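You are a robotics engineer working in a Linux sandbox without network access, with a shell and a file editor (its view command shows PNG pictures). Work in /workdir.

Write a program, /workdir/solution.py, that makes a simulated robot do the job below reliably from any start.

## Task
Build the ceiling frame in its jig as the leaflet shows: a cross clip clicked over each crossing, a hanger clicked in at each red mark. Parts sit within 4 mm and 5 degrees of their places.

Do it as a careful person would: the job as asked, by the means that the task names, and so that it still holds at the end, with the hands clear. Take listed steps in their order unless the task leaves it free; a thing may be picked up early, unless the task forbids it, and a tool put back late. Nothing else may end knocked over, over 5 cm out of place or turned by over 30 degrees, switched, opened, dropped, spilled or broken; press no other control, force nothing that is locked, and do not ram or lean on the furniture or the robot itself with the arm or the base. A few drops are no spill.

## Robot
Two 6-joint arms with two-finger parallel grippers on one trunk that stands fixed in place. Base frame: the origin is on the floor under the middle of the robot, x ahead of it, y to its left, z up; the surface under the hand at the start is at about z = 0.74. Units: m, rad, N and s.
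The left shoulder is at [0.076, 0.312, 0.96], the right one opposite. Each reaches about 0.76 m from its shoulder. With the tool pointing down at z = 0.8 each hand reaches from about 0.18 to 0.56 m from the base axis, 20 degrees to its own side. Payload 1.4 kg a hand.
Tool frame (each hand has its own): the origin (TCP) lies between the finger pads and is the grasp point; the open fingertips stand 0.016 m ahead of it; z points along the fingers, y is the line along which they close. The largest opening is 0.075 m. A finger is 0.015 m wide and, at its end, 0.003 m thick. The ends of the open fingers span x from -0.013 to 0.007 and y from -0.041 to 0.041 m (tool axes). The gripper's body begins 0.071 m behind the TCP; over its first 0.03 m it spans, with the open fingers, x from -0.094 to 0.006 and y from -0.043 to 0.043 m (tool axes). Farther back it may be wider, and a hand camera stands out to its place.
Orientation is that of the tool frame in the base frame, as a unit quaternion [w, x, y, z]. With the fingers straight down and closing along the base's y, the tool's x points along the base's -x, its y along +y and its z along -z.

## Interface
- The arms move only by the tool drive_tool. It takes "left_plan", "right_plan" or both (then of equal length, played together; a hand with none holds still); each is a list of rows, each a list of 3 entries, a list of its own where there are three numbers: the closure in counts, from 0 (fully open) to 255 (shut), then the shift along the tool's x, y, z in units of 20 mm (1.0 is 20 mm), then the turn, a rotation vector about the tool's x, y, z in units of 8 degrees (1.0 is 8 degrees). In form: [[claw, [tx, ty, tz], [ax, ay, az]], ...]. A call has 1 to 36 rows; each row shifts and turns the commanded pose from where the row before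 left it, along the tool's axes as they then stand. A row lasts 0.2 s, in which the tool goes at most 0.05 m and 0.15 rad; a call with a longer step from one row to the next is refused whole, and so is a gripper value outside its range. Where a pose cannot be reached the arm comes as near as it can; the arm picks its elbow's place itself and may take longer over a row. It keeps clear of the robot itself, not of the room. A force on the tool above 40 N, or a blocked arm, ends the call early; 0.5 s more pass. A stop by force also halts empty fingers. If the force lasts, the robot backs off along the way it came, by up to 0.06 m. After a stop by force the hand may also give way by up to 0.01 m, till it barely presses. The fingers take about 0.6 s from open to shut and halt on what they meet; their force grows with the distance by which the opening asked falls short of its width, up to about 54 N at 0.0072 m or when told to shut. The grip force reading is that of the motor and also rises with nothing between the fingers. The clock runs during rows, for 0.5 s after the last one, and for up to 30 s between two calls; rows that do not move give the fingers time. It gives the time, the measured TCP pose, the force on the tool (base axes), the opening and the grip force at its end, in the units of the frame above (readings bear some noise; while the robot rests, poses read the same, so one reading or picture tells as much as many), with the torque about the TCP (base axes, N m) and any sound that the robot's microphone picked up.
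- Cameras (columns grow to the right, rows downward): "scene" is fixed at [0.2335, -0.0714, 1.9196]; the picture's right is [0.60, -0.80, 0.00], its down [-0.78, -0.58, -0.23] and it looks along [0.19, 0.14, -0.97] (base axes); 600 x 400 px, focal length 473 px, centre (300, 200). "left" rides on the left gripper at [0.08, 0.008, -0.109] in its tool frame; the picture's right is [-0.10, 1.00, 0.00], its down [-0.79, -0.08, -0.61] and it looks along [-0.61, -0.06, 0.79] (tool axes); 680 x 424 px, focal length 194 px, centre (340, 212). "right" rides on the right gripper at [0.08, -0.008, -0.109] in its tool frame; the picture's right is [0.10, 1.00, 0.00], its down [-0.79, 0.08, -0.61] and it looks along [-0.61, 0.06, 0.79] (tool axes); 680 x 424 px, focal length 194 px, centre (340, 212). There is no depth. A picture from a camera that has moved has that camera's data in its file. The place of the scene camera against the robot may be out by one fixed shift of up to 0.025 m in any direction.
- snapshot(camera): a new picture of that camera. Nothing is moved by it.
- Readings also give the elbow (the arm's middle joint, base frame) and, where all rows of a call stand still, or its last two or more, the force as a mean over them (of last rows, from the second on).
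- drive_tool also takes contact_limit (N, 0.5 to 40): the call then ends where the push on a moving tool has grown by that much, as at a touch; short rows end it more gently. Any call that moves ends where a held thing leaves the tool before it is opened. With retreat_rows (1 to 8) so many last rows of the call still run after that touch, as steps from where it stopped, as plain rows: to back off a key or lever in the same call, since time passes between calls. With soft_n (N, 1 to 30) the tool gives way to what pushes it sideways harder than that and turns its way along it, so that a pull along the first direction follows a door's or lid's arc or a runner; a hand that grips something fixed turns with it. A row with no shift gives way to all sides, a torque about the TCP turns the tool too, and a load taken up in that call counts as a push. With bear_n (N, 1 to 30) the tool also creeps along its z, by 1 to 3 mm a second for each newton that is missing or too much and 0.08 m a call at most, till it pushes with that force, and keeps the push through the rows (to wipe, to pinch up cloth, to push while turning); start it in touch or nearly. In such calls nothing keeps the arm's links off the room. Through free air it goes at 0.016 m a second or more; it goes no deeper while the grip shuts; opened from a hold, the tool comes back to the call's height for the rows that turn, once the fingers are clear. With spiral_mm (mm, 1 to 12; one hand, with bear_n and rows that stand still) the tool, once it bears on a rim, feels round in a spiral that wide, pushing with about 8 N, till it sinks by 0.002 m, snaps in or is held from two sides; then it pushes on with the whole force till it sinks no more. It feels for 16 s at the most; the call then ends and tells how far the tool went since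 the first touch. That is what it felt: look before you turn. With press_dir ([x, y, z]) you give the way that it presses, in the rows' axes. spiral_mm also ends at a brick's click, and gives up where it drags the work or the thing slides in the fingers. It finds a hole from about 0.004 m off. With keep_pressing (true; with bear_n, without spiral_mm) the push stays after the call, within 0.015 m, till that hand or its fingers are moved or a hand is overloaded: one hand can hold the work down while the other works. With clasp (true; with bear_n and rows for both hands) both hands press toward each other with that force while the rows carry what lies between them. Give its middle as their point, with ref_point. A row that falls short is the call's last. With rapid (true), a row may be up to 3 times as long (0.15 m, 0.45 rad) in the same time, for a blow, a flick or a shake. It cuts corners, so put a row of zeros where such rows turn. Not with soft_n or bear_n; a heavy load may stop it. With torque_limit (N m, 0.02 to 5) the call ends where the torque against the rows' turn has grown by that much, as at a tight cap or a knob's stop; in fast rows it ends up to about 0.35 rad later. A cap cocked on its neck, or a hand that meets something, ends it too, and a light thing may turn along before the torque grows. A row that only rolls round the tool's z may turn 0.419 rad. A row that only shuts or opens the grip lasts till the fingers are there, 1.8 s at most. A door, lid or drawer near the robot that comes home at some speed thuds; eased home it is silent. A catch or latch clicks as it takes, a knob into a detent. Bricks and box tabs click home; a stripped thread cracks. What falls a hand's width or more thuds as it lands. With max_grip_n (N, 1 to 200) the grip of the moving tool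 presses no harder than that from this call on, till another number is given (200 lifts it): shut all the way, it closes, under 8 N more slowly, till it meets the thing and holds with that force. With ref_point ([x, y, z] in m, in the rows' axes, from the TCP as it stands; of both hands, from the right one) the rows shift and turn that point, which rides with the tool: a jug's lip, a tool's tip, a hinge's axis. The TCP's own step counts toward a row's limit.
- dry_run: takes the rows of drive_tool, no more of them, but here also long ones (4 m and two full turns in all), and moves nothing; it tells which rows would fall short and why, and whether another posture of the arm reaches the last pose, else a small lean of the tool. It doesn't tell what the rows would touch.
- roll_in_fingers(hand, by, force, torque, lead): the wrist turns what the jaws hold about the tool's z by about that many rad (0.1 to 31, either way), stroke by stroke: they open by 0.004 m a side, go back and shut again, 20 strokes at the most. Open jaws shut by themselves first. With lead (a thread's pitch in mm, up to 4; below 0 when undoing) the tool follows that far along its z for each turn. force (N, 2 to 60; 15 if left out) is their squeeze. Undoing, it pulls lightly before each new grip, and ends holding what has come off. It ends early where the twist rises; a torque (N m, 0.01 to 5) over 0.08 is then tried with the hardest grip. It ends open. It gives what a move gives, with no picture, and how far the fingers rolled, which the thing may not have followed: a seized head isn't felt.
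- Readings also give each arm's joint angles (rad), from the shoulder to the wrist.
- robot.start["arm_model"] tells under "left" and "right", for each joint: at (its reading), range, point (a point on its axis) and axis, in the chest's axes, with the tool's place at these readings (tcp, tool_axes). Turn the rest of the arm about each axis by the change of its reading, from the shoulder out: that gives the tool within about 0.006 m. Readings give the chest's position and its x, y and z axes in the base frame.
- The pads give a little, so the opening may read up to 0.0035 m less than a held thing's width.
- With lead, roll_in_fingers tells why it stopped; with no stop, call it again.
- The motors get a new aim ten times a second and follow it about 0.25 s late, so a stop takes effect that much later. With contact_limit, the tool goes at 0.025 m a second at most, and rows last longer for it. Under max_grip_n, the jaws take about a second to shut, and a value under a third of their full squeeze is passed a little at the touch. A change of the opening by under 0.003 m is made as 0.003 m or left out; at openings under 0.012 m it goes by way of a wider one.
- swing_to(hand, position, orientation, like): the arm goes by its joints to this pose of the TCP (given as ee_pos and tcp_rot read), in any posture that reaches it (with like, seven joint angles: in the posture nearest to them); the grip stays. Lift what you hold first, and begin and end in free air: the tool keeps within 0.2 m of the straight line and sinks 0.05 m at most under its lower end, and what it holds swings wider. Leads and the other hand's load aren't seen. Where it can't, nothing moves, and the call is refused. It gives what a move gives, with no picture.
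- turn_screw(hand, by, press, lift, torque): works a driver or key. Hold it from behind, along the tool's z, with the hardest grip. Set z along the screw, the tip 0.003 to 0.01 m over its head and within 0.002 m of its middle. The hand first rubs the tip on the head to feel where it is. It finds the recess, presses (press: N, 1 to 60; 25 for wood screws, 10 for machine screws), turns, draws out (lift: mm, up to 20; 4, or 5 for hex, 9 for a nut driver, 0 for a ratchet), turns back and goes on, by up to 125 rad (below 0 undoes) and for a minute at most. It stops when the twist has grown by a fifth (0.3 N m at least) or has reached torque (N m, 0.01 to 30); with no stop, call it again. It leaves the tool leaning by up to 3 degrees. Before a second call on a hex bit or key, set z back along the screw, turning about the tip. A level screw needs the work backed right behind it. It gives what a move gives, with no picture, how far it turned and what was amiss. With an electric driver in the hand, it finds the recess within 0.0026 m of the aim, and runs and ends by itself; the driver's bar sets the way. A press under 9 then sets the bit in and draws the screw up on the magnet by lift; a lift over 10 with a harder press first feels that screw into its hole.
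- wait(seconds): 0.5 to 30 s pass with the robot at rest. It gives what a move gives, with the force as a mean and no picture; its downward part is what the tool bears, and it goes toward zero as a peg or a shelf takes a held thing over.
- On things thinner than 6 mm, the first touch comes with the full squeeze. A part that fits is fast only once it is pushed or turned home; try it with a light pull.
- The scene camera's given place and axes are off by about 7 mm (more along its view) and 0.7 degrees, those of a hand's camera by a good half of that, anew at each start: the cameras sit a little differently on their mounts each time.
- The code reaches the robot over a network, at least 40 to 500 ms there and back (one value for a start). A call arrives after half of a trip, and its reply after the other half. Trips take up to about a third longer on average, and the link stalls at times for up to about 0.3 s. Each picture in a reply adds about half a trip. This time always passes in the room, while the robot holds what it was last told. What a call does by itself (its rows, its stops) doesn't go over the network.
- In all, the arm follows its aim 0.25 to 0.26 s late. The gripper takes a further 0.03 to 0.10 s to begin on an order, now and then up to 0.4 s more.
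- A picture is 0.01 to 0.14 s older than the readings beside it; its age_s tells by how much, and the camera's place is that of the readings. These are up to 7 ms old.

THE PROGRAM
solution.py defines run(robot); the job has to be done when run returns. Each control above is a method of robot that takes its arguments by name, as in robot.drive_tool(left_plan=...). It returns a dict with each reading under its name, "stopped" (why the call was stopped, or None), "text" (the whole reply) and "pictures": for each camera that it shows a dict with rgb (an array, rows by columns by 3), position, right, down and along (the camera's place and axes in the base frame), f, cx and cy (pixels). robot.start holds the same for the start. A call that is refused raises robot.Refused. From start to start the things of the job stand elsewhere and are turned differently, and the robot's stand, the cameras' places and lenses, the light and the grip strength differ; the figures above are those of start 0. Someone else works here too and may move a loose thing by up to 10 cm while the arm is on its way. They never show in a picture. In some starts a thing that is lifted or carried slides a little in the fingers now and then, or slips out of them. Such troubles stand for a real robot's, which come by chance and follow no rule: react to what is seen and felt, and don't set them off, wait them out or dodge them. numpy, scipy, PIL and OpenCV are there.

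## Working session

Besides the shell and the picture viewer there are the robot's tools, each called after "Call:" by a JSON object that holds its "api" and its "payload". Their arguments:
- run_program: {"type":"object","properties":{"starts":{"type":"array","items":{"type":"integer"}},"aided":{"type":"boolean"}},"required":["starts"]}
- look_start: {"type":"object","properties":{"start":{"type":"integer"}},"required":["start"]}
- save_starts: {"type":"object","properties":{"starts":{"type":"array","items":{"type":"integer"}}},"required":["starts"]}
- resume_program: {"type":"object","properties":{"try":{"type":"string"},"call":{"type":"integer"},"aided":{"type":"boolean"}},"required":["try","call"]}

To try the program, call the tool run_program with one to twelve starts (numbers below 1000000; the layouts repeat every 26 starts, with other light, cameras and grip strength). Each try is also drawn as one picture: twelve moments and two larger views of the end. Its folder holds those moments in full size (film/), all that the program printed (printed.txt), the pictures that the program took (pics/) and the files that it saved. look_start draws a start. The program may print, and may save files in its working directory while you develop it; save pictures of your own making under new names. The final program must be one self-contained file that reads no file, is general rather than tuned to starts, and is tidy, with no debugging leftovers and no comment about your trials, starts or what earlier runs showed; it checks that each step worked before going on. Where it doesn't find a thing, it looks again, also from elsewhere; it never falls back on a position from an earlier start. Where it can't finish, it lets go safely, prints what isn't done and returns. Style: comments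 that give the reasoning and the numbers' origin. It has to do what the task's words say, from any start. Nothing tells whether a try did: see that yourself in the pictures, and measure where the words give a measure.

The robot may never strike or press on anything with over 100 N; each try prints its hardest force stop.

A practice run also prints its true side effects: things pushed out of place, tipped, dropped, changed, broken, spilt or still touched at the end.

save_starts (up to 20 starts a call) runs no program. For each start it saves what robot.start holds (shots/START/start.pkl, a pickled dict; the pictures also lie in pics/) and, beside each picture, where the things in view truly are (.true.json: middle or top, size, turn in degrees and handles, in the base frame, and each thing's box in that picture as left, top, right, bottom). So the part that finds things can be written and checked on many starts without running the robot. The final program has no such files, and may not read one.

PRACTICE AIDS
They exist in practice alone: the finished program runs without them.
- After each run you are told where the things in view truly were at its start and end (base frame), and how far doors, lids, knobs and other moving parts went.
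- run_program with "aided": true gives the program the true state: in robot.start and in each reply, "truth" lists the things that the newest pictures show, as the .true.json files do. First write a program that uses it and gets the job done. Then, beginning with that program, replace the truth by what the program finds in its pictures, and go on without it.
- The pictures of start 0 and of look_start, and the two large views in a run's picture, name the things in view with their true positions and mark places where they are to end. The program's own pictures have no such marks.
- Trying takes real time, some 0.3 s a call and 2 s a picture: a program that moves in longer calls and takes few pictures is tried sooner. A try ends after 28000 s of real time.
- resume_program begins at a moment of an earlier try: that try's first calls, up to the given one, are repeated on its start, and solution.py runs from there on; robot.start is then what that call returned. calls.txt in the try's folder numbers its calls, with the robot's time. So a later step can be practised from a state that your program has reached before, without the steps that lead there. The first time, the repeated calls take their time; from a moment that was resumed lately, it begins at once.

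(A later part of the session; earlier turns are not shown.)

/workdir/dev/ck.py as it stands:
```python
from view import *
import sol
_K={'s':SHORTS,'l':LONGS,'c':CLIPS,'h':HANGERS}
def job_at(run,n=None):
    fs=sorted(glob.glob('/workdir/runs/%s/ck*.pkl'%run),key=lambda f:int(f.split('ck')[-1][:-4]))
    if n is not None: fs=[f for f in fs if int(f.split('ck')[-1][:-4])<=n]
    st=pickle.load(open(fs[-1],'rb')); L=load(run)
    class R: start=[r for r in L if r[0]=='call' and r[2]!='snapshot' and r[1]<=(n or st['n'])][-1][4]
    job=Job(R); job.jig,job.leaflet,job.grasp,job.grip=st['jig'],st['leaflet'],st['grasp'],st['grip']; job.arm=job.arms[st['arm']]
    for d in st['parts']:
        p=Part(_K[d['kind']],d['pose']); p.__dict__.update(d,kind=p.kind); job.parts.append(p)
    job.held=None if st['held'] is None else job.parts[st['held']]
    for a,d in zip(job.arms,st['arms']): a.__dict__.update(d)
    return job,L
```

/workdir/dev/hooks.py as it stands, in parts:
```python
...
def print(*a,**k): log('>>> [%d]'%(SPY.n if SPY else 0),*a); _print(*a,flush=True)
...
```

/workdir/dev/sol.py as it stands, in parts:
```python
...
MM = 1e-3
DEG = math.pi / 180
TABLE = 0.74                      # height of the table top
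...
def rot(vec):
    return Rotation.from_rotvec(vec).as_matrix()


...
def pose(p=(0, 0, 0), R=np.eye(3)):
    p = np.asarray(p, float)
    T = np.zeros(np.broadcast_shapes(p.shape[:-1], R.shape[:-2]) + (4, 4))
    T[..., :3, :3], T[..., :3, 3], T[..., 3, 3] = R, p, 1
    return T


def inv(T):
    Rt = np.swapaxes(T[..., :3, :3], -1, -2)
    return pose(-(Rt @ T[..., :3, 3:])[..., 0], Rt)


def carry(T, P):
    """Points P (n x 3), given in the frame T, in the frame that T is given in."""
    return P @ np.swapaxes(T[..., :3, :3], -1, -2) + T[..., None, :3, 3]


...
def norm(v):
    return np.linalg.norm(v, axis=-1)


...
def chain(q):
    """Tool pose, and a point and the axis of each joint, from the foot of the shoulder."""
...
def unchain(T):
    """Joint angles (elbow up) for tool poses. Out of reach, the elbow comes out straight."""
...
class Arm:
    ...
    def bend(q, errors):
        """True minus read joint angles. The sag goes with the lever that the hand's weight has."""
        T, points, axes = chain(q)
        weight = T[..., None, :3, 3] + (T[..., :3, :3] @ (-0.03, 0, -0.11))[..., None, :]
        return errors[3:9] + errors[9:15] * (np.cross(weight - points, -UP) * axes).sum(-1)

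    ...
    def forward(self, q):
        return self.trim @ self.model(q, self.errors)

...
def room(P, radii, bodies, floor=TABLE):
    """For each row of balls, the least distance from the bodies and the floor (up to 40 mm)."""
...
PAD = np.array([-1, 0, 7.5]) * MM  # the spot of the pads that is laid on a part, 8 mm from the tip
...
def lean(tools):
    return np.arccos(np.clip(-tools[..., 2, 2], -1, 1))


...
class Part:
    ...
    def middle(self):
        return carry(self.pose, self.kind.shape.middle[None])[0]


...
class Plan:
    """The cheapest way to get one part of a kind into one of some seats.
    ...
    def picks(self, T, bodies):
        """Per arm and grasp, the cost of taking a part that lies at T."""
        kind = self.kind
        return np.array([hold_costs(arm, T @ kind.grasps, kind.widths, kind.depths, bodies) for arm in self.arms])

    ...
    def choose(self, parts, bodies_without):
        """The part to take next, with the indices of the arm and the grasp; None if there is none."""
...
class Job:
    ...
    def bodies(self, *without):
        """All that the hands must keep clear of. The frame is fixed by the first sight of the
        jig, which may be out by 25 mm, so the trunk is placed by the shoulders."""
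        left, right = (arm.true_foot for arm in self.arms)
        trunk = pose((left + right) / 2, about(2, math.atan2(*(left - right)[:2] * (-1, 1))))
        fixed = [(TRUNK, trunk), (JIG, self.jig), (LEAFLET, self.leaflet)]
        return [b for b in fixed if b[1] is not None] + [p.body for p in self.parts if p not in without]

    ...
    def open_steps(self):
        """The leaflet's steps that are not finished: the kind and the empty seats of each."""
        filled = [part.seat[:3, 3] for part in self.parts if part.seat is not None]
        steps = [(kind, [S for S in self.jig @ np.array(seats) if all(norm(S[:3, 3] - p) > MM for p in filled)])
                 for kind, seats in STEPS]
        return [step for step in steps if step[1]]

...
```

```bash
cd /workdir/dev; export OMP_NUM_THREADS=1 OPENBLAS_NUM_THREADS=1; cat > t_path.py <<'E'
from ck import *
run,n0,n=sys.argv[1],int(sys.argv[2]),int(sys.argv[3])
job,L=job_at(run,n0); arm=job.arm; arm.trim=np.eye(4)
r=[r for r in L if r[0]=='call' and r[1]==n][0]; rows=r[3][arm.hand+'_plan']; T=chain(arm.aim)[0]; P=carry(inv(job.grasp),job.held.kind.shape.points)
print(r[4]['text'][-300:])
for k,(c,t,a) in enumerate(rows):
    T=T@pose(np.array(t)*.02,rot(np.array(a)*8*DEG)); q=unchain(T); tq=q+arm.bend(q,arm.errors); W=arm.forward(tq); Q=carry(W,P); far=Q[Q[:,0].argmax()]
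    print(k,q.round(2),'tcp',(W[:3,3]*1000).round(),'far end',(far*1000).round(),'low',(Q[Q[:,2].argmin()]*1000).round(),'free %.0f'%(1000*room(Q[None],0,job.bodies(job.held),TABLE)[0]))
E
python t_path.py 018_start31 223 224
```

```text
right_gripper_force: 58.6
right_joint angles: [0.525, 1.038, 0.0, 0.939, 1.002, 1.257, -0.951]
right_elbow: [0.2741, -0.1761, 1.094]
right joints allow a turn about the tool's z of: [3.142, -1.047]
chest position: [-0.0001, -0.0, 0.96]
chest axes: [[1.0, 0.0, 0.0], [0.0, 1.0, 0.0], [0.0, 0.0, 1.0]]
0 [0.21 0.63 1.82 0.38 0.06 0.17] tcp [ 450. -231.  778.] far end [ 668. -246.  771.] low [ 664. -201.  753.] free 13
1 [0.23 0.65 1.78 0.41 0.04 0.12] tcp [ 455. -224.  780.] far end [ 674. -225.  771.] low [ 667. -179.  754.] free 2
2 [0.25 0.68 1.69 0.48 0.01 0.02] tcp [ 464. -208.  785.] far end [ 681. -180.  773.] low [ 667. -135.  756.] free 0
3 [ 0.28  0.72  1.6   0.54 -0.03 -0.08] tcp [ 472. -192.  791.] far end [ 683. -134.  775.] low [663. -91. 759.] free 0
4 [ 0.31  0.75  1.52  0.61 -0.06 -0.19] tcp [ 479. -176.  796.] far end [680. -89. 779.] low [654. -49. 763.] free 0
5 [ 0.34  0.79  1.43  0.67 -0.1  -0.29] tcp [ 486. -159.  801.] far end [673. -45. 784.] low [670. -47. 768.] free 0
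6 [ 0.37  0.82  1.34  0.74 -0.13 -0.4 ] tcp [ 491. -141.  807.] far end [660.  -2. 790.] low [658.  -4. 774.] free 9
7 [ 0.4   0.86  1.25  0.8  -0.17 -0.5 ] tcp [ 495. -123.  812.] far end [644.  38. 797.] low [642.  36. 781.] free 15
8 [ 0.43  0.89  1.16  0.87 -0.2  -0.61] tcp [ 498. -104.  818.] far end [623.  76. 806.] low [622.  74. 789.] free 24
9 [ 0.46  0.93  1.07  0.94 -0.24 -0.71] tcp [499. -85. 824.] far end [599. 111. 815.] low [598. 108. 798.] free 29
10 [ 0.49  0.96  0.98  1.   -0.27 -0.82] tcp [499. -65. 830.] far end [571. 142. 825.] low [570. 140. 808.] free 32
11 [ 0.52  1.    0.89  1.07 -0.31 -0.92] tcp [498. -45. 836.] far end [541. 170. 835.] low [540. 168. 819.] free 39
12 [ 0.53  1.01  0.89  1.05 -0.32 -0.95] tcp [497. -40. 827.] far end [533. 176. 813.] low [ 467. -159.  811.] free 32
13 [ 0.53  1.03  0.95  0.98 -0.32 -0.95] tcp [497. -40. 807.] far end [533. 176. 793.] low [ 467. -160.  792.] free 12
14 [ 0.51  1.    0.92  1.01 -0.33 -0.97] tcp [505. -42. 829.] far end [540. 174. 821.] low [ 475. -161.  809.] free 30
15 [ 0.51  1.    0.92  1.01 -0.33 -0.97] tcp [505. -42. 829.] far end [540. 174. 821.] low [ 475. -161.  809.] free 30
16 [ 0.52  1.01  0.93  1.   -0.33 -0.96] tcp [502. -42. 821.] far end [537. 175. 812.] low [ 473. -160.  803.] free 24
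17 [ 0.52  1.02  0.94  0.99 -0.32 -0.96] tcp [500. -41. 814.] far end [535. 175. 802.] low [ 470. -160.  797.] free 18
18 [ 0.53  1.03  0.95  0.98 -0.32 -0.95] tcp [497. -40. 807.] far end [533. 176. 793.] low [ 467. -160.  792.] free 12
```

```bash
cd /workdir/dev; export OMP_NUM_THREADS=1 OPENBLAS_NUM_THREADS=1; cat > t_stuck.py <<'E'
from ck import *
import time
for a in sys.argv[1:]:
    run,n=a.split(':'); job,L=job_at(run,int(n)); kind,seats=job.open_steps()[0]
    for p in job.parts: p.tried=np.zeros((2,len(p.kind.grasps)))
    for p in [p for p in job.parts if p.kind is kind and p.seat is None]:
        t0=time.time(); plan=Plan(job.arms,job.jig,kind,seats,job.bodies()); pk=plan.picks(p.pose,job.bodies(p)); c=plan.choose([p],job.bodies)
        print(a,p.middle.round(3),p.pose[2,:3].round(1),'r %.3f'%min(norm((p.middle-x.true_foot)[:2]) for x in job.arms),'picks',np.isfinite(pk).sum(1),c and (c[1],'lean %.0f'%(lean(p.pose@kind.grasps[c[2]])/DEG),(carry(kind.grasps[c[2]],PAD[None])[0]/MM).round(),round(kind.widths[c[2]]/MM)),'%.1fs'%(time.time()-t0))
E
python t_stuck.py 018_start27:361 018_start27:376 018_start27:448 018_start31:574 018_start31:680 018_start31:874 018_start36:484 018_start36:500 018_start36:543 018_start36:751
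```

```text
018_start27:361 [0.66 0.04 0.76] [0. 0. 1.] r 0.659 picks [0 0] None 0.7s
018_start27:376 [0.65 0.06 0.76] [-0.  1. -0.] r 0.643 picks [0 0] None 0.7s
018_start27:448 [0.61 0.23 0.75] [ 0.  0. -1.] r 0.551 picks [11  0] None 0.7s
018_start31:574 [ 0.7  -0.02  0.76] [ 0. -0.  1.] r 0.685 picks [0 0] None 0.8s
018_start31:574 [0.65 0.16 0.76] [ 0.  1. -0.] r 0.566 picks [0 0] None 0.8s
018_start31:680 [0.63 0.15 0.75] [-0.  0. -1.] r 0.551 picks [5 0] None 0.7s
018_start31:874 [0.63 0.15 0.75] [-0.  0. -1.] r 0.550 picks [5 0] None 0.7s
018_start31:874 [0.62 0.15 0.75] [-0.  0. -1.] r 0.548 picks [3 0] None 0.7s
018_start36:484 [ 0.77 -0.15  0.76] [-0. -0.  1.] r 0.759 picks [0 0] None 0.7s
018_start36:500 [ 0.74 -0.14  0.76] [0. 1. 0.] r 0.736 picks [0 0] None 0.7s
018_start36:543 [ 0.71 -0.14  0.75] [ 0. -0. -1.] r 0.710 picks [0 0] None 0.7s
018_start36:751 [ 0.7  -0.14  0.76] [-0.   0.1 -1. ] r 0.697 picks [0 1] None 0.7s
```

```bash
cd /workdir && wc -l src/* && cat src/a_geometry.py src/b_models.py
```

```text
    98 src/a_geometry.py
   158 src/b_models.py
   249 src/c_vision.py
   262 src/d_arm.py
    88 src/e_room.py
   146 src/f_search.py
   322 src/g_plan.py
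   578 src/h_job.py
  1901 total
import math

import cv2
import numpy as np
from scipy.spatial import ConvexHull, cKDTree
from scipy.spatial.distance import cdist
from scipy.spatial.transform import Rotation

MM = 1e-3
DEG = math.pi / 180
TABLE = 0.74                      # height of the table top
UP = np.array([0.0, 0.0, 1.0])
RNG = np.random.default_rng(0)
log = print  #DEV


# ---------------------------------------------------------------------------------------------
# Poses: 4 x 4 matrices. Every helper also takes stacks of them.
# ---------------------------------------------------------------------------------------------

def rot(vec):
    return Rotation.from_rotvec(vec).as_matrix()


def rotvec(R):
    return Rotation.from_matrix(R).as_rotvec()


def about(axis, angle):
    """Rotation by angle about the x (0), y (1) or z (2) axis."""
    angle = np.asarray(angle, float)
    i, j = (axis + 1) % 3, (axis + 2) % 3
    R = np.zeros(angle.shape + (3, 3))
    R[..., axis, axis] = 1
    R[..., i, i] = R[..., j, j] = np.cos(angle)
    R[..., j, i] = np.sin(angle)
    R[..., i, j] = -np.sin(angle)
    return R


def pose(p=(0, 0, 0), R=np.eye(3)):
    p = np.asarray(p, float)
    T = np.zeros(np.broadcast_shapes(p.shape[:-1], R.shape[:-2]) + (4, 4))
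    T[..., :3, :3], T[..., :3, 3], T[..., 3, 3] = R, p, 1
    return T


def inv(T):
    Rt = np.swapaxes(T[..., :3, :3], -1, -2)
    return pose(-(Rt @ T[..., :3, 3:])[..., 0], Rt)


def carry(T, P):
    """Points P (n x 3), given in the frame T, in the frame that T is given in."""
    return P @ np.swapaxes(T[..., :3, :3], -1, -2) + T[..., None, :3, 3]


def nudge(T, d):
    """T shifted by d[:3] and turned by d[3:] about its own origin, both in world axes."""
    d = np.asarray(d, float)
    return pose(T[..., :3, 3] + d[..., :3], rot(d[..., 3:]) @ T[..., :3, :3])


def gap(A, B):
    """The nudge that takes B to A."""
    turn = rotvec(A[..., :3, :3] @ np.swapaxes(B[..., :3, :3], -1, -2))
    return np.concatenate([A[..., :3, 3] - B[..., :3, 3], turn], -1)


def raised(T, height):
    return pose(height * UP) @ T


def norm(v):
    return np.linalg.norm(v, axis=-1)


def skew(v):
    return np.cross(np.eye(3), v)


def spread(shift_mm, turn_deg, axes=np.eye(3)):
    """Covariance of a pose's error (a nudge), from standard deviations along the given axes."""
    L = np.zeros((6, 6))
    L[:3, :3], L[3:, 3:] = axes * np.multiply(shift_mm, MM), axes * np.multiply(turn_deg, DEG)
    return L @ L.T


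def levered(covariance, lever):
    """The same error, as it shows at a point that lies lever away."""
    A = np.eye(6)
    A[:3, 3:] = -skew(lever)
    return A @ covariance @ A.T


def tool_axes(yaw, pitch=0.0):
    """Fingers down, leaning by pitch (degrees) towards the compass direction yaw."""
    return about(2, np.multiply(yaw, DEG)) @ about(1, math.pi - np.multiply(pitch, DEG))


# ---------------------------------------------------------------------------------------------
# Shapes of the things, in mm, as measured in close hand-camera pictures.
# ---------------------------------------------------------------------------------------------

def mirrored(items):
    """Boxes or segments (two corners each), completed by their mirror images in x and y."""
    out = {}
    for a, b in items:
        for m in ((1, 1, 1), (-1, 1, 1), (1, -1, 1), (-1, -1, 1)):
            ends = np.array([a, b], float) * m
            out.setdefault(tuple(np.sort(ends, 0).ravel()), ends * MM)
    return np.array(list(out.values()))


def box_edges(lo, hi):
    edges = []
    for a in range(3):
        for i in (lo, hi):
            for j in (lo, hi):
                ends = np.array([lo, hi], float)
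                ends[:, (a + 1) % 3], ends[:, (a + 2) % 3] = i[(a + 1) % 3], j[(a + 2) % 3]
                edges.append(ends)
    return edges


def sample(segments, step):
    """Points along segments, and the direction of the segment at each."""
    points, directions = [], []
    for a, b in segments:
        n = max(1, round(norm(b - a) / step))
        points.append(a + np.outer((np.arange(n) + 0.5) / n, b - a))
        directions.append(np.tile((b - a) / norm(b - a), (n, 1)))
    return np.concatenate(points), np.concatenate(directions)


class Shape:
    """A body made of boxes, symmetric in x and y, with what pictures show of it.

    edges maps a weight to the segments that count so much in a match; without it, the boxes'
    own edges are taken. paint is a colour and the spots that have it."""

    def __init__(self, name, boxes, step, edges=None, paint=(None, ())):
        self.name, self.colour = name, paint[0]
        self.spots = mirrored((p, p) for p in paint[1]).reshape(-1, 2, 3)[:, 0]
        self.boxes = np.sort(mirrored(boxes), 1)
        self.lo, self.hi = self.boxes[:, 0].min(0), self.boxes[:, 1].max(0)
        self.middle = (self.lo + self.hi) / 2
        if edges is None:
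            P, D = sample([e for box in self.boxes for e in box_edges(*box)], step * MM)
            # At a real edge one or three of the four quarters around it are solid.
            u, v = np.roll(D, 1, 1) * 0.2 * MM, np.roll(D, 2, 1) * 0.2 * MM
            solid = sum(self.distance(P + i * u + j * v) == 0 for i in (-1, 1) for j in (-1, 1))
            groups = {1: (P[solid % 2 == 1], D[solid % 2 == 1])}
        else:
            groups = {weight: sample(mirrored(segments), step * MM) for weight, segments in edges.items()}
        self.points, self.directions = map(np.concatenate, zip(*groups.values()))
        self.weights = np.concatenate([np.full(len(P), weight) for weight, (P, D) in groups.items()])

    def distance(self, P):
        """Distance of points from the body, 0 inside it."""
        least = np.inf
        for lo, hi in self.boxes:
            out = P - np.clip(P, lo, hi)
            least = np.minimum(least, np.einsum("...i,...i", out, out))
        return np.sqrt(least)

    def hides(self, eye, P):
        """Whether the body is in the line of sight from eye to each point."""
        ray = P - eye
        ray[np.abs(ray) < 1e-9] = 1e-9
        a = (self.boxes[:, 0] + 0.05 * MM - eye) / ray[:, None]
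        b = (self.boxes[:, 1] - 0.05 * MM - eye) / ray[:, None]
        enter, leave = np.minimum(a, b).max(2), np.maximum(a, b).min(2)
        return ((enter < leave) & (leave > 0) & (enter < 1 - 0.3 * MM / norm(ray)[:, None])).any(1)


# Colours: a layer of Picture.colour, the value at which it is surely not that colour, and that
# at which it surely is. In green excess, gold measures 0.25, wood 0.1, the table 0 and red -0.7.
GOLD, RED, GREY = (2, 0.1, 0.18), (2, -0.12, -0.24), (1, 0.6, 0.35)


def channel(name, half, mark=None):
    """C profile, 47 x 18, along x, open side up. The origin is under the middle of its floor.
    Few edges run across it, and only they tell its place lengthwise, so they count more."""
    boxes = [((-half, -23.5, 0), (half, 23.5, 1)), ((-half, 22.5, 0), (half, 23.5, 18)),
             ((-half, 18.3, 17), (half, 23.5, 18))]
    edges = {1: [((-half, y, z), (half, y, z)) for y, z in ((23.5, 18), (18.3, 18), (23.5, 0), (8, 1.3))],
             2: [((half, 23.5, 0), (half, 23.5, 18))],
             5: [((half, -23.5, 1), (half, 23.5, 1)), ((half, 18.3, 18), (half, 23.5, 18))]}
    if mark is None:
        return Shape(name, boxes, 3, edges, (GREY, [(x, y, 1) for x in range(10, half, 25) for y in (0, 14)]))
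    # The tabs on the floor beside each red mark, and the ends of the marks on the lips.
    edges[2] += [((mark + x, -5, z), (mark + x, 5, z)) for x, z in ((-22.5, 6), (-16.5, 1), (16.5, 1), (22.5, 6))]
    edges[15] = [((mark + x, 18.3, 18), (mark + x, 23.5, 18)) for x in (-15.3, 15.3)]
    return Shape(name, boxes, 3, edges, (RED, [(mark + x, 21, 18) for x in (-10, 0, 10)]))


PLATE = 11.6                      # top of the jig's plate
PITCH, GAUGE, MARK = 125, 60, 62.5  # short slots at y = 0, +-125; long at x = +-60; red marks at +-62.5
RAIL_BOXES = [
    ((121.1, -164.5, PLATE), (136.7, 164.5, 21.3)),
    ((GAUGE - 36.9, 170.9, PLATE), (GAUGE + 36.9, 186.4, 39.7)),
    *[((100.4, y + s * 25.2, PLATE), (121.1, y + s * 37.6, 21.3)) for y in (0, PITCH) for s in (-1, 1)],
    *[((GAUGE + s * 24.5, 155.9, PLATE), (GAUGE + s * 36.9, 170.9, 39.7)) for s in (-1, 1)]]
JIG = Shape("jig", [((-139.8, -189.2, 0), (139.8, 189.2, PLATE)), *RAIL_BOXES], 5)
RAILS = Shape("the jig without the middle of its plate",
              [((125, -189.2, 0), (139.8, 189.2, PLATE)), ((-139.8, 175, 0), (139.8, 189.2, PLATE)), *RAIL_BOXES], 50)
SHORT = channel("short channel", 120)
LONG = channel("long channel", 170, MARK)
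# A U of sheet metal with a rib on top. The bends are round, so the top looks a little small.
CLIP = Shape("clip", [((-25, -17.6, 27.7), (25, 17.6, 28.6)), ((24.6, -17.9, 0), (24.8, 17.9, 27.7)),
                      ((-15.5, -3.6, 28.6), (15.5, 3.6, 29.6))], 2,
             {1: [((-25, 17.6, 28.6), (25, 17.6, 28.6)), ((25, -17.6, 28.6), (25, 17.6, 28.6)),
                  ((24.7, 18, 0), (24.7, 18, 27)), ((24.7, -18, 0), (24.7, 18, 0))],
              0.3: [((-15.5, 3.6, 29), (15.5, 3.6, 29)), ((15.5, -3.6, 29), (15.5, 3.6, 29))]},
             (GOLD, [*[(x, y, 28) for x in (6, 18) for y in (0, 11)], *[(24.7, 9, z) for z in (8, 20)]]))
HANGER = Shape("hanger", [((-16, -18, 0), (16, 18, 21)), ((-7, -6, 21), (7, 6, 105))], 2.5,
               paint=(GREY, [(9, 10, 10), *[(0, 0, z) for z in range(35, 100, 15)]]))
# The leaflet's board, with z out of its face and x up along it. It leans back by 30 degrees.
LEAFLET = Shape("leaflet", [((-150, -210, -60), (150, 210, 0))], 6,
                {1: [((-150, 210, 0), (150, 210, 0)), ((150, -210, 0), (150, 210, 0))]})
LEAFLET_ON_FOOT = pose(R=about(1, -60 * DEG)) @ pose((0.15, 0, 0))
# The beam that carries the arms and their two posts, with the 25 mm that the robot itself keeps
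# from them. The origin lies between the shoulders.
TRUNK = Shape("trunk", [((-100, -520, -190), (100, 520, -85)), ((-65, 235, -105), (65, 365, 40))], 100)
PARKED_ARM = Shape("parked arm", [((-130, -160, -200), (130, 160, 200))], 100)

# A finger, in the tool frame; y counts outward from its pad. Its front face lies at x = 6.5.
FINGER_OUTER = np.array([(6.5, -0.1, 15), (6.5, 2.7, 6), (6.5, 4.3, -4), (6.5, 6.7, -16),
                         (6.5, 14.4, -34), (6.5, 21, -50)])
FINGER_BACK = np.array([(-2, 0, 15), (-13, 0, 6), (-24, 0, -10), (-37, 0, -30)])
FINGER_END = np.array([(6.5, 0.5, 10.8), (6.5, 2.5, 10.8)])
# The same as two convex pieces, a millimetre too large, for what a finger hides.
FINGER_PLANES = [ConvexHull(np.array(corners) * MM).equations for corners in (
    [(7.5, 0, 13), (7.5, 3.5, 13), (-3, 0, 17), (-3, 3, 17), (-15, 0, 6), (-30, 0, -16),
     (7.5, 0, -16), (7.5, 8, -16)],
    [(7.5, 0, -16), (7.5, 8, -16), (-30, 0, -16), (7.5, 0, -65), (7.5, 28, -65), (-70, 0, -65)])]
# The outline of the gripper's body as the hand's camera sees it.
BODY_HALF = np.array([(6, 66, -63), (6, 60, -75), (6, 40, -86), (6, 33, -130)]) * MM
BODY_OUTLINE = np.r_[BODY_HALF, BODY_HALF[::-1] * (1, -1, 1)]


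def on_fingers(points_mm, opening):
    """Points given for one finger, placed on both."""
    P = np.asarray(points_mm) * MM + (0, opening / 2, 0)
    return np.concatenate([P, P * (1, -1, 1)])


class Fingers:
    """The outline of both fingers as the hand's camera sees it."""
    name, colour = "fingers", None

    def __init__(self, opening):
        pairs = [*zip(FINGER_OUTER, FINGER_OUTER[1:]), *zip(FINGER_BACK, FINGER_BACK[1:]), *[FINGER_END] * 3]
        self.points, self.directions = sample(on_fingers(pairs, opening), 2 * MM)
        self.weights = np.ones(len(self.points))
```

```bash
cd /workdir && cat src/e_room.py src/g_plan.py
```

```text
# ---------------------------------------------------------------------------------------------
# Keeping clear: the hand is a cloud of balls, everything else is boxes.
# ---------------------------------------------------------------------------------------------

def finger_balls():
    """(x, y, z, radius) in mm, row by row up the finger; higher balls include a margin."""
    balls = []
    for z, back, front, radius in ((14.3, -2, 1, 1.5), (11, -6, 5, 1.5), (7, -10.5, 5, 1.5), (2, -14, 5, 1.8),
                                   (-4, -18, 4.5, 2.3), (-10, -22, 4, 3), (-17, -25, 3, 4),
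                                   (-26, -30, 2, 6), (-38, -40, 0, 9), (-55, -65, -3, 14)):
        count = 1 + math.ceil((front - back) / max(6, 1.8 * radius))
        balls += [(x, radius, z, radius) for x in np.linspace(back, front, count)]
    return np.array(balls)


FINGER_BALLS = finger_balls()
BODY_BALLS = np.array([*[(x, y, -90, 23) for x in (-12, -44, -76) for y in (-38, 0, 38)],
                       (-44, 0, -125, 40), (-44, 0, -166, 42),                    # motors
                       (75, -8, -129, 27), (75, 8, -129, 27),                     # camera
                       (45, 0, -128, 24), (10, 0, -130, 24)]) * MM                # its bracket
HAND_RADII = np.r_[np.tile(FINGER_BALLS[:, 3], 2) * MM, BODY_BALLS[:, 3]]


def room(P, radii, bodies, floor=TABLE):
    """For each row of balls, the least distance from the bodies and the floor (up to 40 mm)."""
    free = np.minimum(P[..., 2] - floor - radii, 0.04)
    radii = np.broadcast_to(radii, free.shape)
    for shape, T in bodies:
        Q = carry(inv(T), P)
        near = np.maximum(shape.lo - Q, Q - shape.hi).max(-1) < radii + 0.04
        if near.any():
            free[near] = np.minimum(free[near], shape.distance(Q[near]) - radii[near])
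    return free.min(-1)


def hand_balls(tools, opening):
    """Centres of the hand's balls at a row of tool poses; opening may differ by row."""
    fingers = on_fingers(FINGER_BALLS[:, :3], 0)
    fingers = fingers + np.multiply.outer(np.ones(len(tools)) * opening / 2, np.sign(fingers) * (0, 1, 0))
    return np.concatenate([carry(tools, fingers), carry(tools, BODY_BALLS[:, :3])], 1)


def hand_room(arm, q, opening, bodies, floor=TABLE):
    """Clearance of hand, wrist and forearm at joint angles q (n x 6), with the other arm parked."""
    bodies = [*bodies, (PARKED_ARM, pose((0.17, -0.42 * arm.side, 1.13)))]
    _, joints, axes = chain(q)
    links = [joints[:, 3] + s * (joints[:, 2] - joints[:, 3]) for s in (0, 0.2, 0.4)]
    links.append(joints[:, 4] - 0.065 * axes[:, 4])     # the wrist's motor stands out
    balls = np.concatenate([hand_balls(arm.forward(q), opening), np.stack(links, 1) + arm.true_foot], 1)
    return room(balls, np.r_[HAND_RADII, [0.045] * 4], bodies, floor)


def find_route(arm, goal, bodies, load=None):
    """A path of joint angles to the goal angles that keeps 20 mm clear, except near its ends.

    load holds the points of a carried part, in the tool frame. The lowest route is preferred,
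    so that a part that slips has not far to fall."""
    def clearance(q):
        floor = TABLE + 0.02      # so that it also passes over parts that someone has moved
        free = hand_room(arm, q, arm.opening, bodies, floor)
        return free if load is None else np.minimum(free, room(carry(arm.forward(q), load), 0, bodies, floor))

    def lifted(q, height):
        T = arm.forward(q)
        above = arm.backward(raised(T, height))
        if within_limits(above, 0.5):
            return above
        return q - np.eye(6)[1] * height / max(0.3, norm(T[:2, 3] - arm.foot[:2]))

    start = arm.joints
    ends = clearance(np.array([start, goal])) - 2 * MM
    heights = sorted(((a, b) for a in (0, 0.03, 0.06, 0.1, 0.15) for b in (0, 0.03, 0.06, 0.1, 0.15)), key=sum)
    options = [[lifted(start, a), lifted(goal, b)] for a, b in heights]
    for k in range(150):
        via = lifted((start + goal) / 2, 0.12) + RNG.normal(size=6) * (0.1 + k / 300)
        options.append([lifted(start, RNG.uniform(0, 0.15)), via, lifted(goal, RNG.uniform(0, 0.15))])
    for margin, vias in [(margin, vias) for margin in (0.02, 0.008) for vias in options]:
        corners = np.array([start, *vias, goal])
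        path = finely(corners)
        way = np.r_[0, np.cumsum(norm(np.diff(arm.forward(path)[:, :3, 3], axis=0)))]
        need = np.minimum(ends[0] + 5 * margin * way, ends[1] + 5 * margin * (way[-1] - way))
        need = np.minimum(need, margin)
        if within_limits(corners[1:-1], -0.5).all() and all(
                (clearance(path[::k]) >= need[::k]).all() for k in (5, 1)):
            return path
    return None


# ---------------------------------------------------------------------------------------------
# Which hand takes which part how, and where it is set down in between if it needs a new grip.
# ---------------------------------------------------------------------------------------------

PAD = np.array([-1, 0, 7.5]) * MM  # the spot of the pads that is laid on a part, 8 mm from the tip
FINGERTIP = np.array([0, 0, 15.5]) * MM
LIFT = 35 * MM                     # a part is first lifted straight up by this much
REGRIP = 1.5                       # cost of setting a part down, against that of awkward grips
TWINS = pose(R=about(2, [0, math.pi]))   # every part looks the same after half a turn


def backed(tools, distance):
    """Tool poses drawn back along the fingers."""
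    return tools @ pose(-np.multiply.outer(distance, UP))


def lean(tools):
    return np.arccos(np.clip(-tools[..., 2, 2], -1, 1))


class Kind:
    """A sort of part: its shape, the ways to hold it and the ways it can lie on a flat top."""

    def __init__(self, shape, faces, firm, loose, rests, steepest, rims, snaps):
        """faces: its widths in x and y, where it is gripped. A grip is (closing axis, spot, skew,
        cost). The firm ones are fit for seating the part; the loose ones, on edges or askew,
        reach farther but serve only to fetch it. steepest: the tool's largest lean at the seat.
        rims: the narrow places on the way in, see Job.pass_rim."""
        self.shape, self.faces = shape, np.multiply(faces, MM)
        self.steepest, self.rims, self.snaps = steepest * DEG, rims, snaps
        self.rests = []
        for turn in np.multiply(rests, DEG):
            T = pose(-rot(turn) @ shape.middle, rot(turn))
            self.rests.append(raised(T, -carry(T, shape.points)[:, 2].min()))
        found = []
        for k, (axis, spot, skewed, cost) in enumerate(firm + loose):
            width = faces[axis] * math.cos(skewed * DEG) + min(faces[1 - axis], 25) * abs(math.sin(skewed * DEG))
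            found += [(about(2, skewed * DEG) @ about(axis, turn * DEG) @ tool_axes(yaw), spot, width, cost, k < len(firm))
                      for yaw in ((90, -90), (0, 180))[axis] for turn in np.arange(0, 360, 15 if skewed else 7.5)]
        R, spots, widths, costs, firm = map(np.array, zip(*found))
        grasps, widths = pose(spots * MM - R @ PAD, R), widths * MM             # tool in part frame
        own = [(shape, np.eye(4))]
        hand = hand_balls(grasps, widths + 8 * MM)
        over_table = np.array([room(carry(raised(rest, TABLE), hand), HAND_RADII, []) for rest in self.rests])
        keep = (room(hand, HAND_RADII, own, floor=-1) > 1.5 * MM) & (over_table > 1.5 * MM).any(0)
        self.grasps, self.widths, self.costs, self.firm = grasps[keep], widths[keep], costs[keep], firm[keep]
        self.on_rest = over_table[:, keep] > 1.5 * MM
        # How far the hand must draw back until even the shut fingers would be clear of the part.
        ways = np.arange(10, 100, 5) * MM
        touch = [room(hand_balls(backed(self.grasps, way), 0), HAND_RADII, own, floor=-1) < 2 * MM for way in ways]
        self.depths = (ways[:, None] * touch).max(0) + 5 * MM

    def unlike(self, grasp):
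        """How much each grasp differs from this one: 1 for 30 mm or 25 degrees."""
        return norm(gap(self.grasps, grasp) / np.repeat([30 * MM, 25 * DEG], 3))

    def squared(self, grasp, opening):
        """The pads draw a part square and into their middle. The opening, which reads 0.8 mm
        small, shows whether they have, and which faces they hold."""
        misses = np.abs(self.faces - 0.8 * MM - opening)
        if misses.min() > 1.3 * MM:
            return grasp
        axis = misses.argmin()
        closing = np.eye(3)[axis] * math.copysign(1, grasp[axis, 1])
        turn = np.cross(grasp[:3, 1], closing)
        R = rot(turn / np.sinc(math.asin(min(1, norm(turn))) / math.pi)) @ grasp[:3, :3]
        return pose(carry(grasp, PAD[None])[0] * (1 - closing ** 2) - R @ PAD, R)

    def lying(self, T):
        """The pose T made to lie squarely on the table or the jig's plate, if it does so within 5 mm."""
        shape = self.shape
        for rest in [rest @ turn for rest in self.rests for turn in TWINS]:
            tilt = np.cross(T[:3, :3] @ rest[2, :3], UP)
            level = nudge(T @ pose(shape.middle), np.r_[0, 0, 0, tilt]) @ pose(-shape.middle)
            for top in (TABLE, TABLE + PLATE * MM):
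                level = raised(level, top - carry(level, shape.points)[:, 2].min())
                if level[2, :3] @ rest[2, :3] > 0.999 and norm(carry(level - T, shape.points)).max() < 5 * MM:
                    return level
        return None


class Rim:
    """A narrow place on a part's way in: its height over the seat, how far off-centre the part
    comes down in x and y, how much lower its leading edge is then held (all in mm), how far it
    is twisted (degrees) and how hard it is pushed over (N)."""

    def __init__(self, height, reach, dip, twist, push):
        self.height, self.reach, self.dip = height * MM, np.multiply(reach, MM), np.multiply(dip, MM)
        self.twist, self.push = twist * DEG, push


def channel_kind(shape):
    grips = [(1, (x, 0, 11.5), 0, (x / 70) ** 2) for x in range(-100, 101, 20)]
    return Kind(shape, (2 * shape.hi[0] / MM, 47), grips, [], [(0, 0, 0)], 45,
                [Rim(10, (3, 3), (4, 3), 1.2, 0.7)], snaps=False)


SHORTS, LONGS = channel_kind(SHORT), channel_kind(LONG)
# Only its ends tell where along a short channel the fingers are. The gripper's body hides the far
# one; the one under the camera is in the picture if it is less than 0.1 m from the fingers.
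SHORTS.costs += 1.5 * (SHORT.hi[0] - SHORTS.grasps[:, 0, 3] * np.sign(SHORTS.grasps[:, 0, 0]) > 0.09)
# A clip goes on over the long channel's lips first, and then between those of the short one.
CLIPS = Kind(CLIP, (52, 36),
             [(0, (0, 0, 21), 0, 0), *[(0, (0, y, z), 0, 1) for y, z in ((9, 15), (-9, 15), (0, 9))]],
             [(1, (0, 0, 26.5), 0, 0.3), *[(1, (x, 0, 16), 0, 1) for x in (-23, 23)],
              *[(axis, (0, 0, z), a, 0.8) for axis, z in ((0, 21), (1, 26.5)) for a in (-15, 15)]],
             [(0, 0, 0), (90, 0, 0), (0, 90, 0), (180, 0, 0)], 35,
             [Rim(27.7, (2.5, 0), (-5, 0), 2.5, 3), Rim(9.7, (0, 2.5), (0, 2.5), 1.5, 1.5)], snaps=True)
# A hanger is held by its stem. Lying, it rests on the edge of its foot and on the stem's end.
# It goes in between the lips first, and then between the two tabs on the channel's floor.
HANGERS = Kind(HANGER, (15, 12),
               [(axis, (o * axis, o * (1 - axis), z), 0, abs(o) / 30 + (z - 55) ** 2 / 4000)
                for axis in (0, 1) for o in (-3, 0, 3) for z in (45, 60, 75, 90)],
               [(axis, (o * axis, o * (1 - axis), z), a, 0.5 + abs(a) / 40)
                for axis in (0, 1) for o in (-3, 3) for z in (38, 65) for a in (-35, -20, 20, 35)],
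               [(0, 0, 0), (0, 96, 0), (98, 0, 0)], 25,
               [Rim(16.7, (0, 2.5), (0, 3), 2.5, 1.5), Rim(5, (2.5, 0), (2, 0), 0.5, 0.7)], snaps=True)


class Part:
    def __init__(self, kind, T):
        self.kind = kind
        self.seat = None          # the seat that it has been put in
        self.tried = np.zeros((2, len(kind.grasps)))   # by arm: extra cost of grasps like those used before
        self.lay(T)

    def lay(self, T):
        """Takes T as the pose, made level if the part lies on a flat top."""
        level = None if self.seat is not None else self.kind.lying(T)
        self.pose, self.level = (T, False) if level is None else (level, True)

    @property
    def body(self):
        return self.kind.shape, self.pose

    @property
    def middle(self):
        return carry(self.pose, self.kind.shape.middle[None])[0]


def strain(arm, tools, reserve=1.0):
    """How awkward tool poses are for an arm; infinite if it can't take them."""
    q = arm.backward(tools)
    cost = (lean(tools) / (60 * DEG)) ** 2 + 4 * np.maximum(1.1 - q[..., 2], 0) ** 2
    cost += np.maximum(np.abs(q[..., 5]) - 1.5, 0) + np.maximum(np.abs(q[..., 3:5]).max(-1) - 1.1, 0)
    return np.where(within_limits(q, reserve) & (lean(tools) < 91 * DEG), cost, np.inf)


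def hold_costs(arm, tools, widths, depths, bodies, reserve=1.0, margin=1.5 * MM):
    """The same, given that the open hand must fit in, draw back and lift among these bodies.
    With a reserve under 1 it may come nearer to the joints' limits."""
    cost = strain(arm, tools, reserve)
    widths, depths = np.broadcast_to(widths, cost.shape), np.broadcast_to(depths, cost.shape)
    for stop in (tools, raised(tools, LIFT), backed(tools, depths / 2), backed(tools, depths + 10 * MM)):
        ok = np.isfinite(cost)
        if ok.any():
            q = arm.backward(stop[ok])
            free = hand_room(arm, q, widths[ok] + 8 * MM, bodies)
            fits = within_limits(q, reserve / 2) & (free > margin)
            cost[ok] += np.where(fits, np.maximum(1 - free / (3.5 * MM), 0) * 0.3, np.inf)
    return cost


def seat_costs(arm, kind, seats, grasps, widths, depths, bodies, reserve=1.0, margin=1.5 * MM):
    """For each grasp, the cost of the best seat and that seat's pose."""
    poses = np.array([S @ turn for S in seats for turn in TWINS])
    slant = lean(poses[:, None] @ grasps)
    cost = np.full(slant.shape, np.inf)
    for k, S in enumerate(poses):
        ok = slant[k] < kind.steepest + (1 - reserve) * 10 * DEG
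        cost[k, ok] = hold_costs(arm, S @ grasps[ok], widths[ok], depths[ok], bodies, reserve, margin)
    cost += 0.7 * (slant / kind.steepest) ** 2
    return cost.min(0), poses[cost.argmin(0)]


class Plan:
    """The cheapest way to get one part of a kind into one of some seats.

    Every grasp of every arm has a cost to go: that of seating the part with it, or of setting
    the part down somewhere and going on from there with a new grasp, up to three times."""

    def __init__(self, arms, jig, kind, seats, bodies):
        self.arms, self.jig, self.kind, self.seats, self.bodies = arms, jig, kind, seats, bodies
        self.finish = np.array([seat_costs(arm, kind, seats, kind.grasps, kind.widths, kind.depths, bodies)[0]
                                for arm in arms]) + np.where(kind.firm, 0, np.inf)
        self.places = None

    def picks(self, T, bodies):
        """Per arm and grasp, the cost of taking a part that lies at T."""
        kind = self.kind
        return np.array([hold_costs(arm, T @ kind.grasps, kind.widths, kind.depths, bodies) for arm in self.arms])

    def find_places(self):
        """Draws free places on the table and on the jig's plate. Until a place comes into
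        question, its costs leave out the neighbours and have a flat surcharge instead."""
        kind, count = self.kind, 4000
        rest = RNG.integers(-len(kind.rests), min(3, len(kind.rests)), count).clip(0)
        # The table's near edge lies 0.17 m before the jig's middle.
        xy = RNG.uniform((-0.13, -0.5), (0.25, 0.5), (count, 2))
        z = (np.abs(xy) < JIG.hi[:2]).all(1) * PLATE * MM
        places = self.jig @ pose(np.c_[xy, z], about(2, RNG.uniform(0, 2 * math.pi, count))) @ np.array(kind.rests)[rest]
        P = carry(places, kind.shape.points[::max(1, len(kind.shape.points) // 60)])
        free = room(P, 0, [(RAILS if shape is JIG else shape, T) for shape, T in self.bodies], floor=-1)
        ok = np.nonzero((free > 15 * MM) & (carry(inv(self.jig), P)[..., 0].min(1) > -0.15))[0][:700]
        self.places, self.tops, self.checked = places[ok], TABLE + z[ok], np.zeros(len(ok), bool)
        self.tolls = REGRIP + 0.5 * (1 - free[ok] / 0.04)
        self.holds = np.full((len(ok), *self.finish.shape), np.inf, np.float32)
        for k, usable in enumerate(kind.on_rest[rest[ok]]):
            self.holds[k][:, usable] = [strain(arm, self.places[k] @ kind.grasps[usable]) + 0.3 for arm in self.arms]

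    def solve(self, first):
        """first(to_go, onward) gives a cost and the place where its way first stops, if it does.
        The places on that way are checked, until the best way has only checked ones."""
        if self.places is None:
            self.find_places()
        for turn in range(101):
            if turn == 100:       # enough: make do with the places that are checked
                self.holds[~self.checked], self.checked[:] = np.inf, True
            to_go = self.finish + self.kind.costs
            for _ in range(3):
                onward = (self.holds + to_go.astype(np.float32)).min((1, 2)) + self.tolls
                via = self.holds + onward[:, None, None].astype(np.float32)
                to_go = np.minimum(self.finish, via.min(0)) + self.kind.costs
            result, k = first(to_go, onward, via)
            for _ in range(3):
                if k is None or not self.checked[k]:
                    break
                arm, grasp = np.unravel_index((self.holds[k] + to_go).argmin(), to_go.shape)
                k = self.next_place(via, arm, grasp)
            if k is None or self.checked[k]:
                return result
            self.holds[k] = np.maximum(self.holds[k] - 0.3, self.picks(self.places[k], self.bodies))
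            self.checked[k] = True

    def next_place(self, via, arm, grasp):
        k = via[:, arm, grasp].argmin()
        return k if via[k, arm, grasp] < self.finish[arm, grasp] else None

    def choose(self, parts, bodies_without):
        """The part to take next, with the indices of the arm and the grasp; None if there is none."""
        starts = np.array([self.picks(part.pose, bodies_without(part)) + part.tried for part in parts])

        def first(to_go, onward=None, via=None):
            total = starts + to_go
            part, arm, grasp = np.unravel_index(total.argmin(), total.shape)
            if np.isinf(total.min()):
                return None, None
            return (parts[part], arm, grasp), None if via is None else self.next_place(via, arm, grasp)

        direct = self.finish + self.kind.costs
        return first(direct)[0] if (starts + direct).min() < REGRIP + 1 else self.solve(first)

    def destination(self, arm, grasp, index, may_seat=True):
        """Where a part goes that is held much as with the kind's grasp of this index: its pose
        there, and whether that is a seat. None if there is no such place."""
        kind, one = self.kind, slice(index, index + 1)
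        (cost,), (seat,) = seat_costs(arm, kind, self.seats, grasp[None], kind.widths[one], kind.depths[one],
                                      self.bodies, 0.6, 0.3 * MM)
        cost += 0 if may_seat and kind.firm[index] else np.inf
        if cost < REGRIP + 1:
            return seat, True
        if self.places is None:
            self.find_places()
        # If the part has slid so that the fingers stand out under it, it is let go from that much higher.
        places = np.concatenate([self.places @ turn for turn in TWINS])
        tips = (carry(places @ grasp, on_fingers(FINGER_BALLS[:, :3], kind.widths[index] + 8 * MM))[..., 2]
                - HAND_RADII[:-len(BODY_BALLS)]).min(1)
        fall = np.maximum(np.tile(self.tops, 2) + 1.5 * MM - tips, 0)
        places[:, 2, 3] += fall
        puts = hold_costs(arm, places @ grasp, kind.widths[one], kind.depths[one], self.bodies, 0.7, 0) + fall / (2 * MM)

        def first(to_go, onward, via):
            total = puts + np.tile(np.minimum(onward, 30), 2)   # a dead end is still better than none
            k = total.argmin()
            if total[k] < cost:
                return (places[k], False), k % len(onward)
            return (seat, True) if np.isfinite(cost) else None, None

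        return self.solve(first)


def plan_rake(arms, part, bodies):
    """For a part that no grasp reaches: an arm, and where its shut fingertips press on the part
    and where they draw it to. Leaning far over on its side, the hand reaches 0.1 m farther."""
    shape, T = part.body
    # The tips go on top of its broadest piece: a channel's floor, a clip's back, a hanger's foot.
    plumb = carry(T, shape.boxes[0]).mean(0) + np.outer(np.arange(60, -40, -0.5) * MM, UP)
    spot = plumb[np.argmax((shape.distance(carry(inv(T), plumb)) < 0.5 * MM) | (plumb[:, 2] < TABLE))]
    yaw, pitch, roll = (a.ravel() for a in np.meshgrid(np.arange(-90, 91, 15), np.arange(0, 71, 10), (-90, -45, 0, 45, 90)))
    tools = pose(spot, tool_axes(yaw, pitch) @ about(2, roll * DEG)) @ pose(-FINGERTIP)
    for _ in range(8):            # in a channel, a leaning finger comes to rest on the lip instead
        clear = room(hand_balls(raised(tools, 3 * MM), 0), HAND_RADII, [part.body], floor=-1) > 0
        tools[~clear, 2, 3] += 3 * MM
    angle, length = (a.ravel() for a in np.meshgrid(np.arange(0, 360, 10) * DEG, np.arange(0.04, 0.17, 0.02)))
    pulls = about(2, angle)[..., 0] * length[:, None]
    P = carry(T, shape.points[::max(1, len(shape.points) // 40)])
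    free = np.min([room(P + share * pulls[:, None], 0, bodies, floor=-1) for share in np.linspace(0.25, 1, 7)], 0)
    best = (np.inf, None)
    for arm in arms:
        start = np.where(clear, hold_costs(arm, tools, -8 * MM, 10 * MM, bodies, 0.4, -MM), np.inf)
        left = norm((spot + pulls - arm.true_foot)[:, :2])
        for k in np.argsort(left + (free < 12 * MM))[:12] if np.isfinite(start).any() else ():
            if free[k] > 4 * MM and left[k] < norm((spot - arm.true_foot)[:2]) - 0.02:
                cost = start + 30 * left[k] + sum(hold_costs(arm, pose(share * pulls[k]) @ tools, -8 * MM, 10 * MM, bodies, 0.4, -MM)
                                                  for share in (0.5, 1)) / 4
                if cost.min() < best[0]:
                    best = (cost.min(), (arm, tools[cost.argmin()], pulls[k]))
    return best[1]


def seat_at(x, y, z, yaw):
    return pose(np.array([x, y, z]) * MM, about(2, yaw * DEG))


# The leaflet's steps 2 to 6, with the seats in the jig's frame. The far hangers go in first:
# standing, they would be in the hand's way.
STEPS = [(SHORTS, [seat_at(0, y, PLATE, 0) for y in (-PITCH, 0, PITCH)]),
         (LONGS, [seat_at(x, 0, PLATE + 18, 90) for x in (-GAUGE, GAUGE)]),
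         *[(CLIPS, [seat_at(x, y, PLATE + 36 - 27.7, 0) for y in (-PITCH, 0, PITCH)]) for x in (-GAUGE, GAUGE)],
         *[(HANGERS, [seat_at(x, y, PLATE + 19.3, 90) for y in (-MARK, MARK)]) for x in (GAUGE, -GAUGE)]]
```

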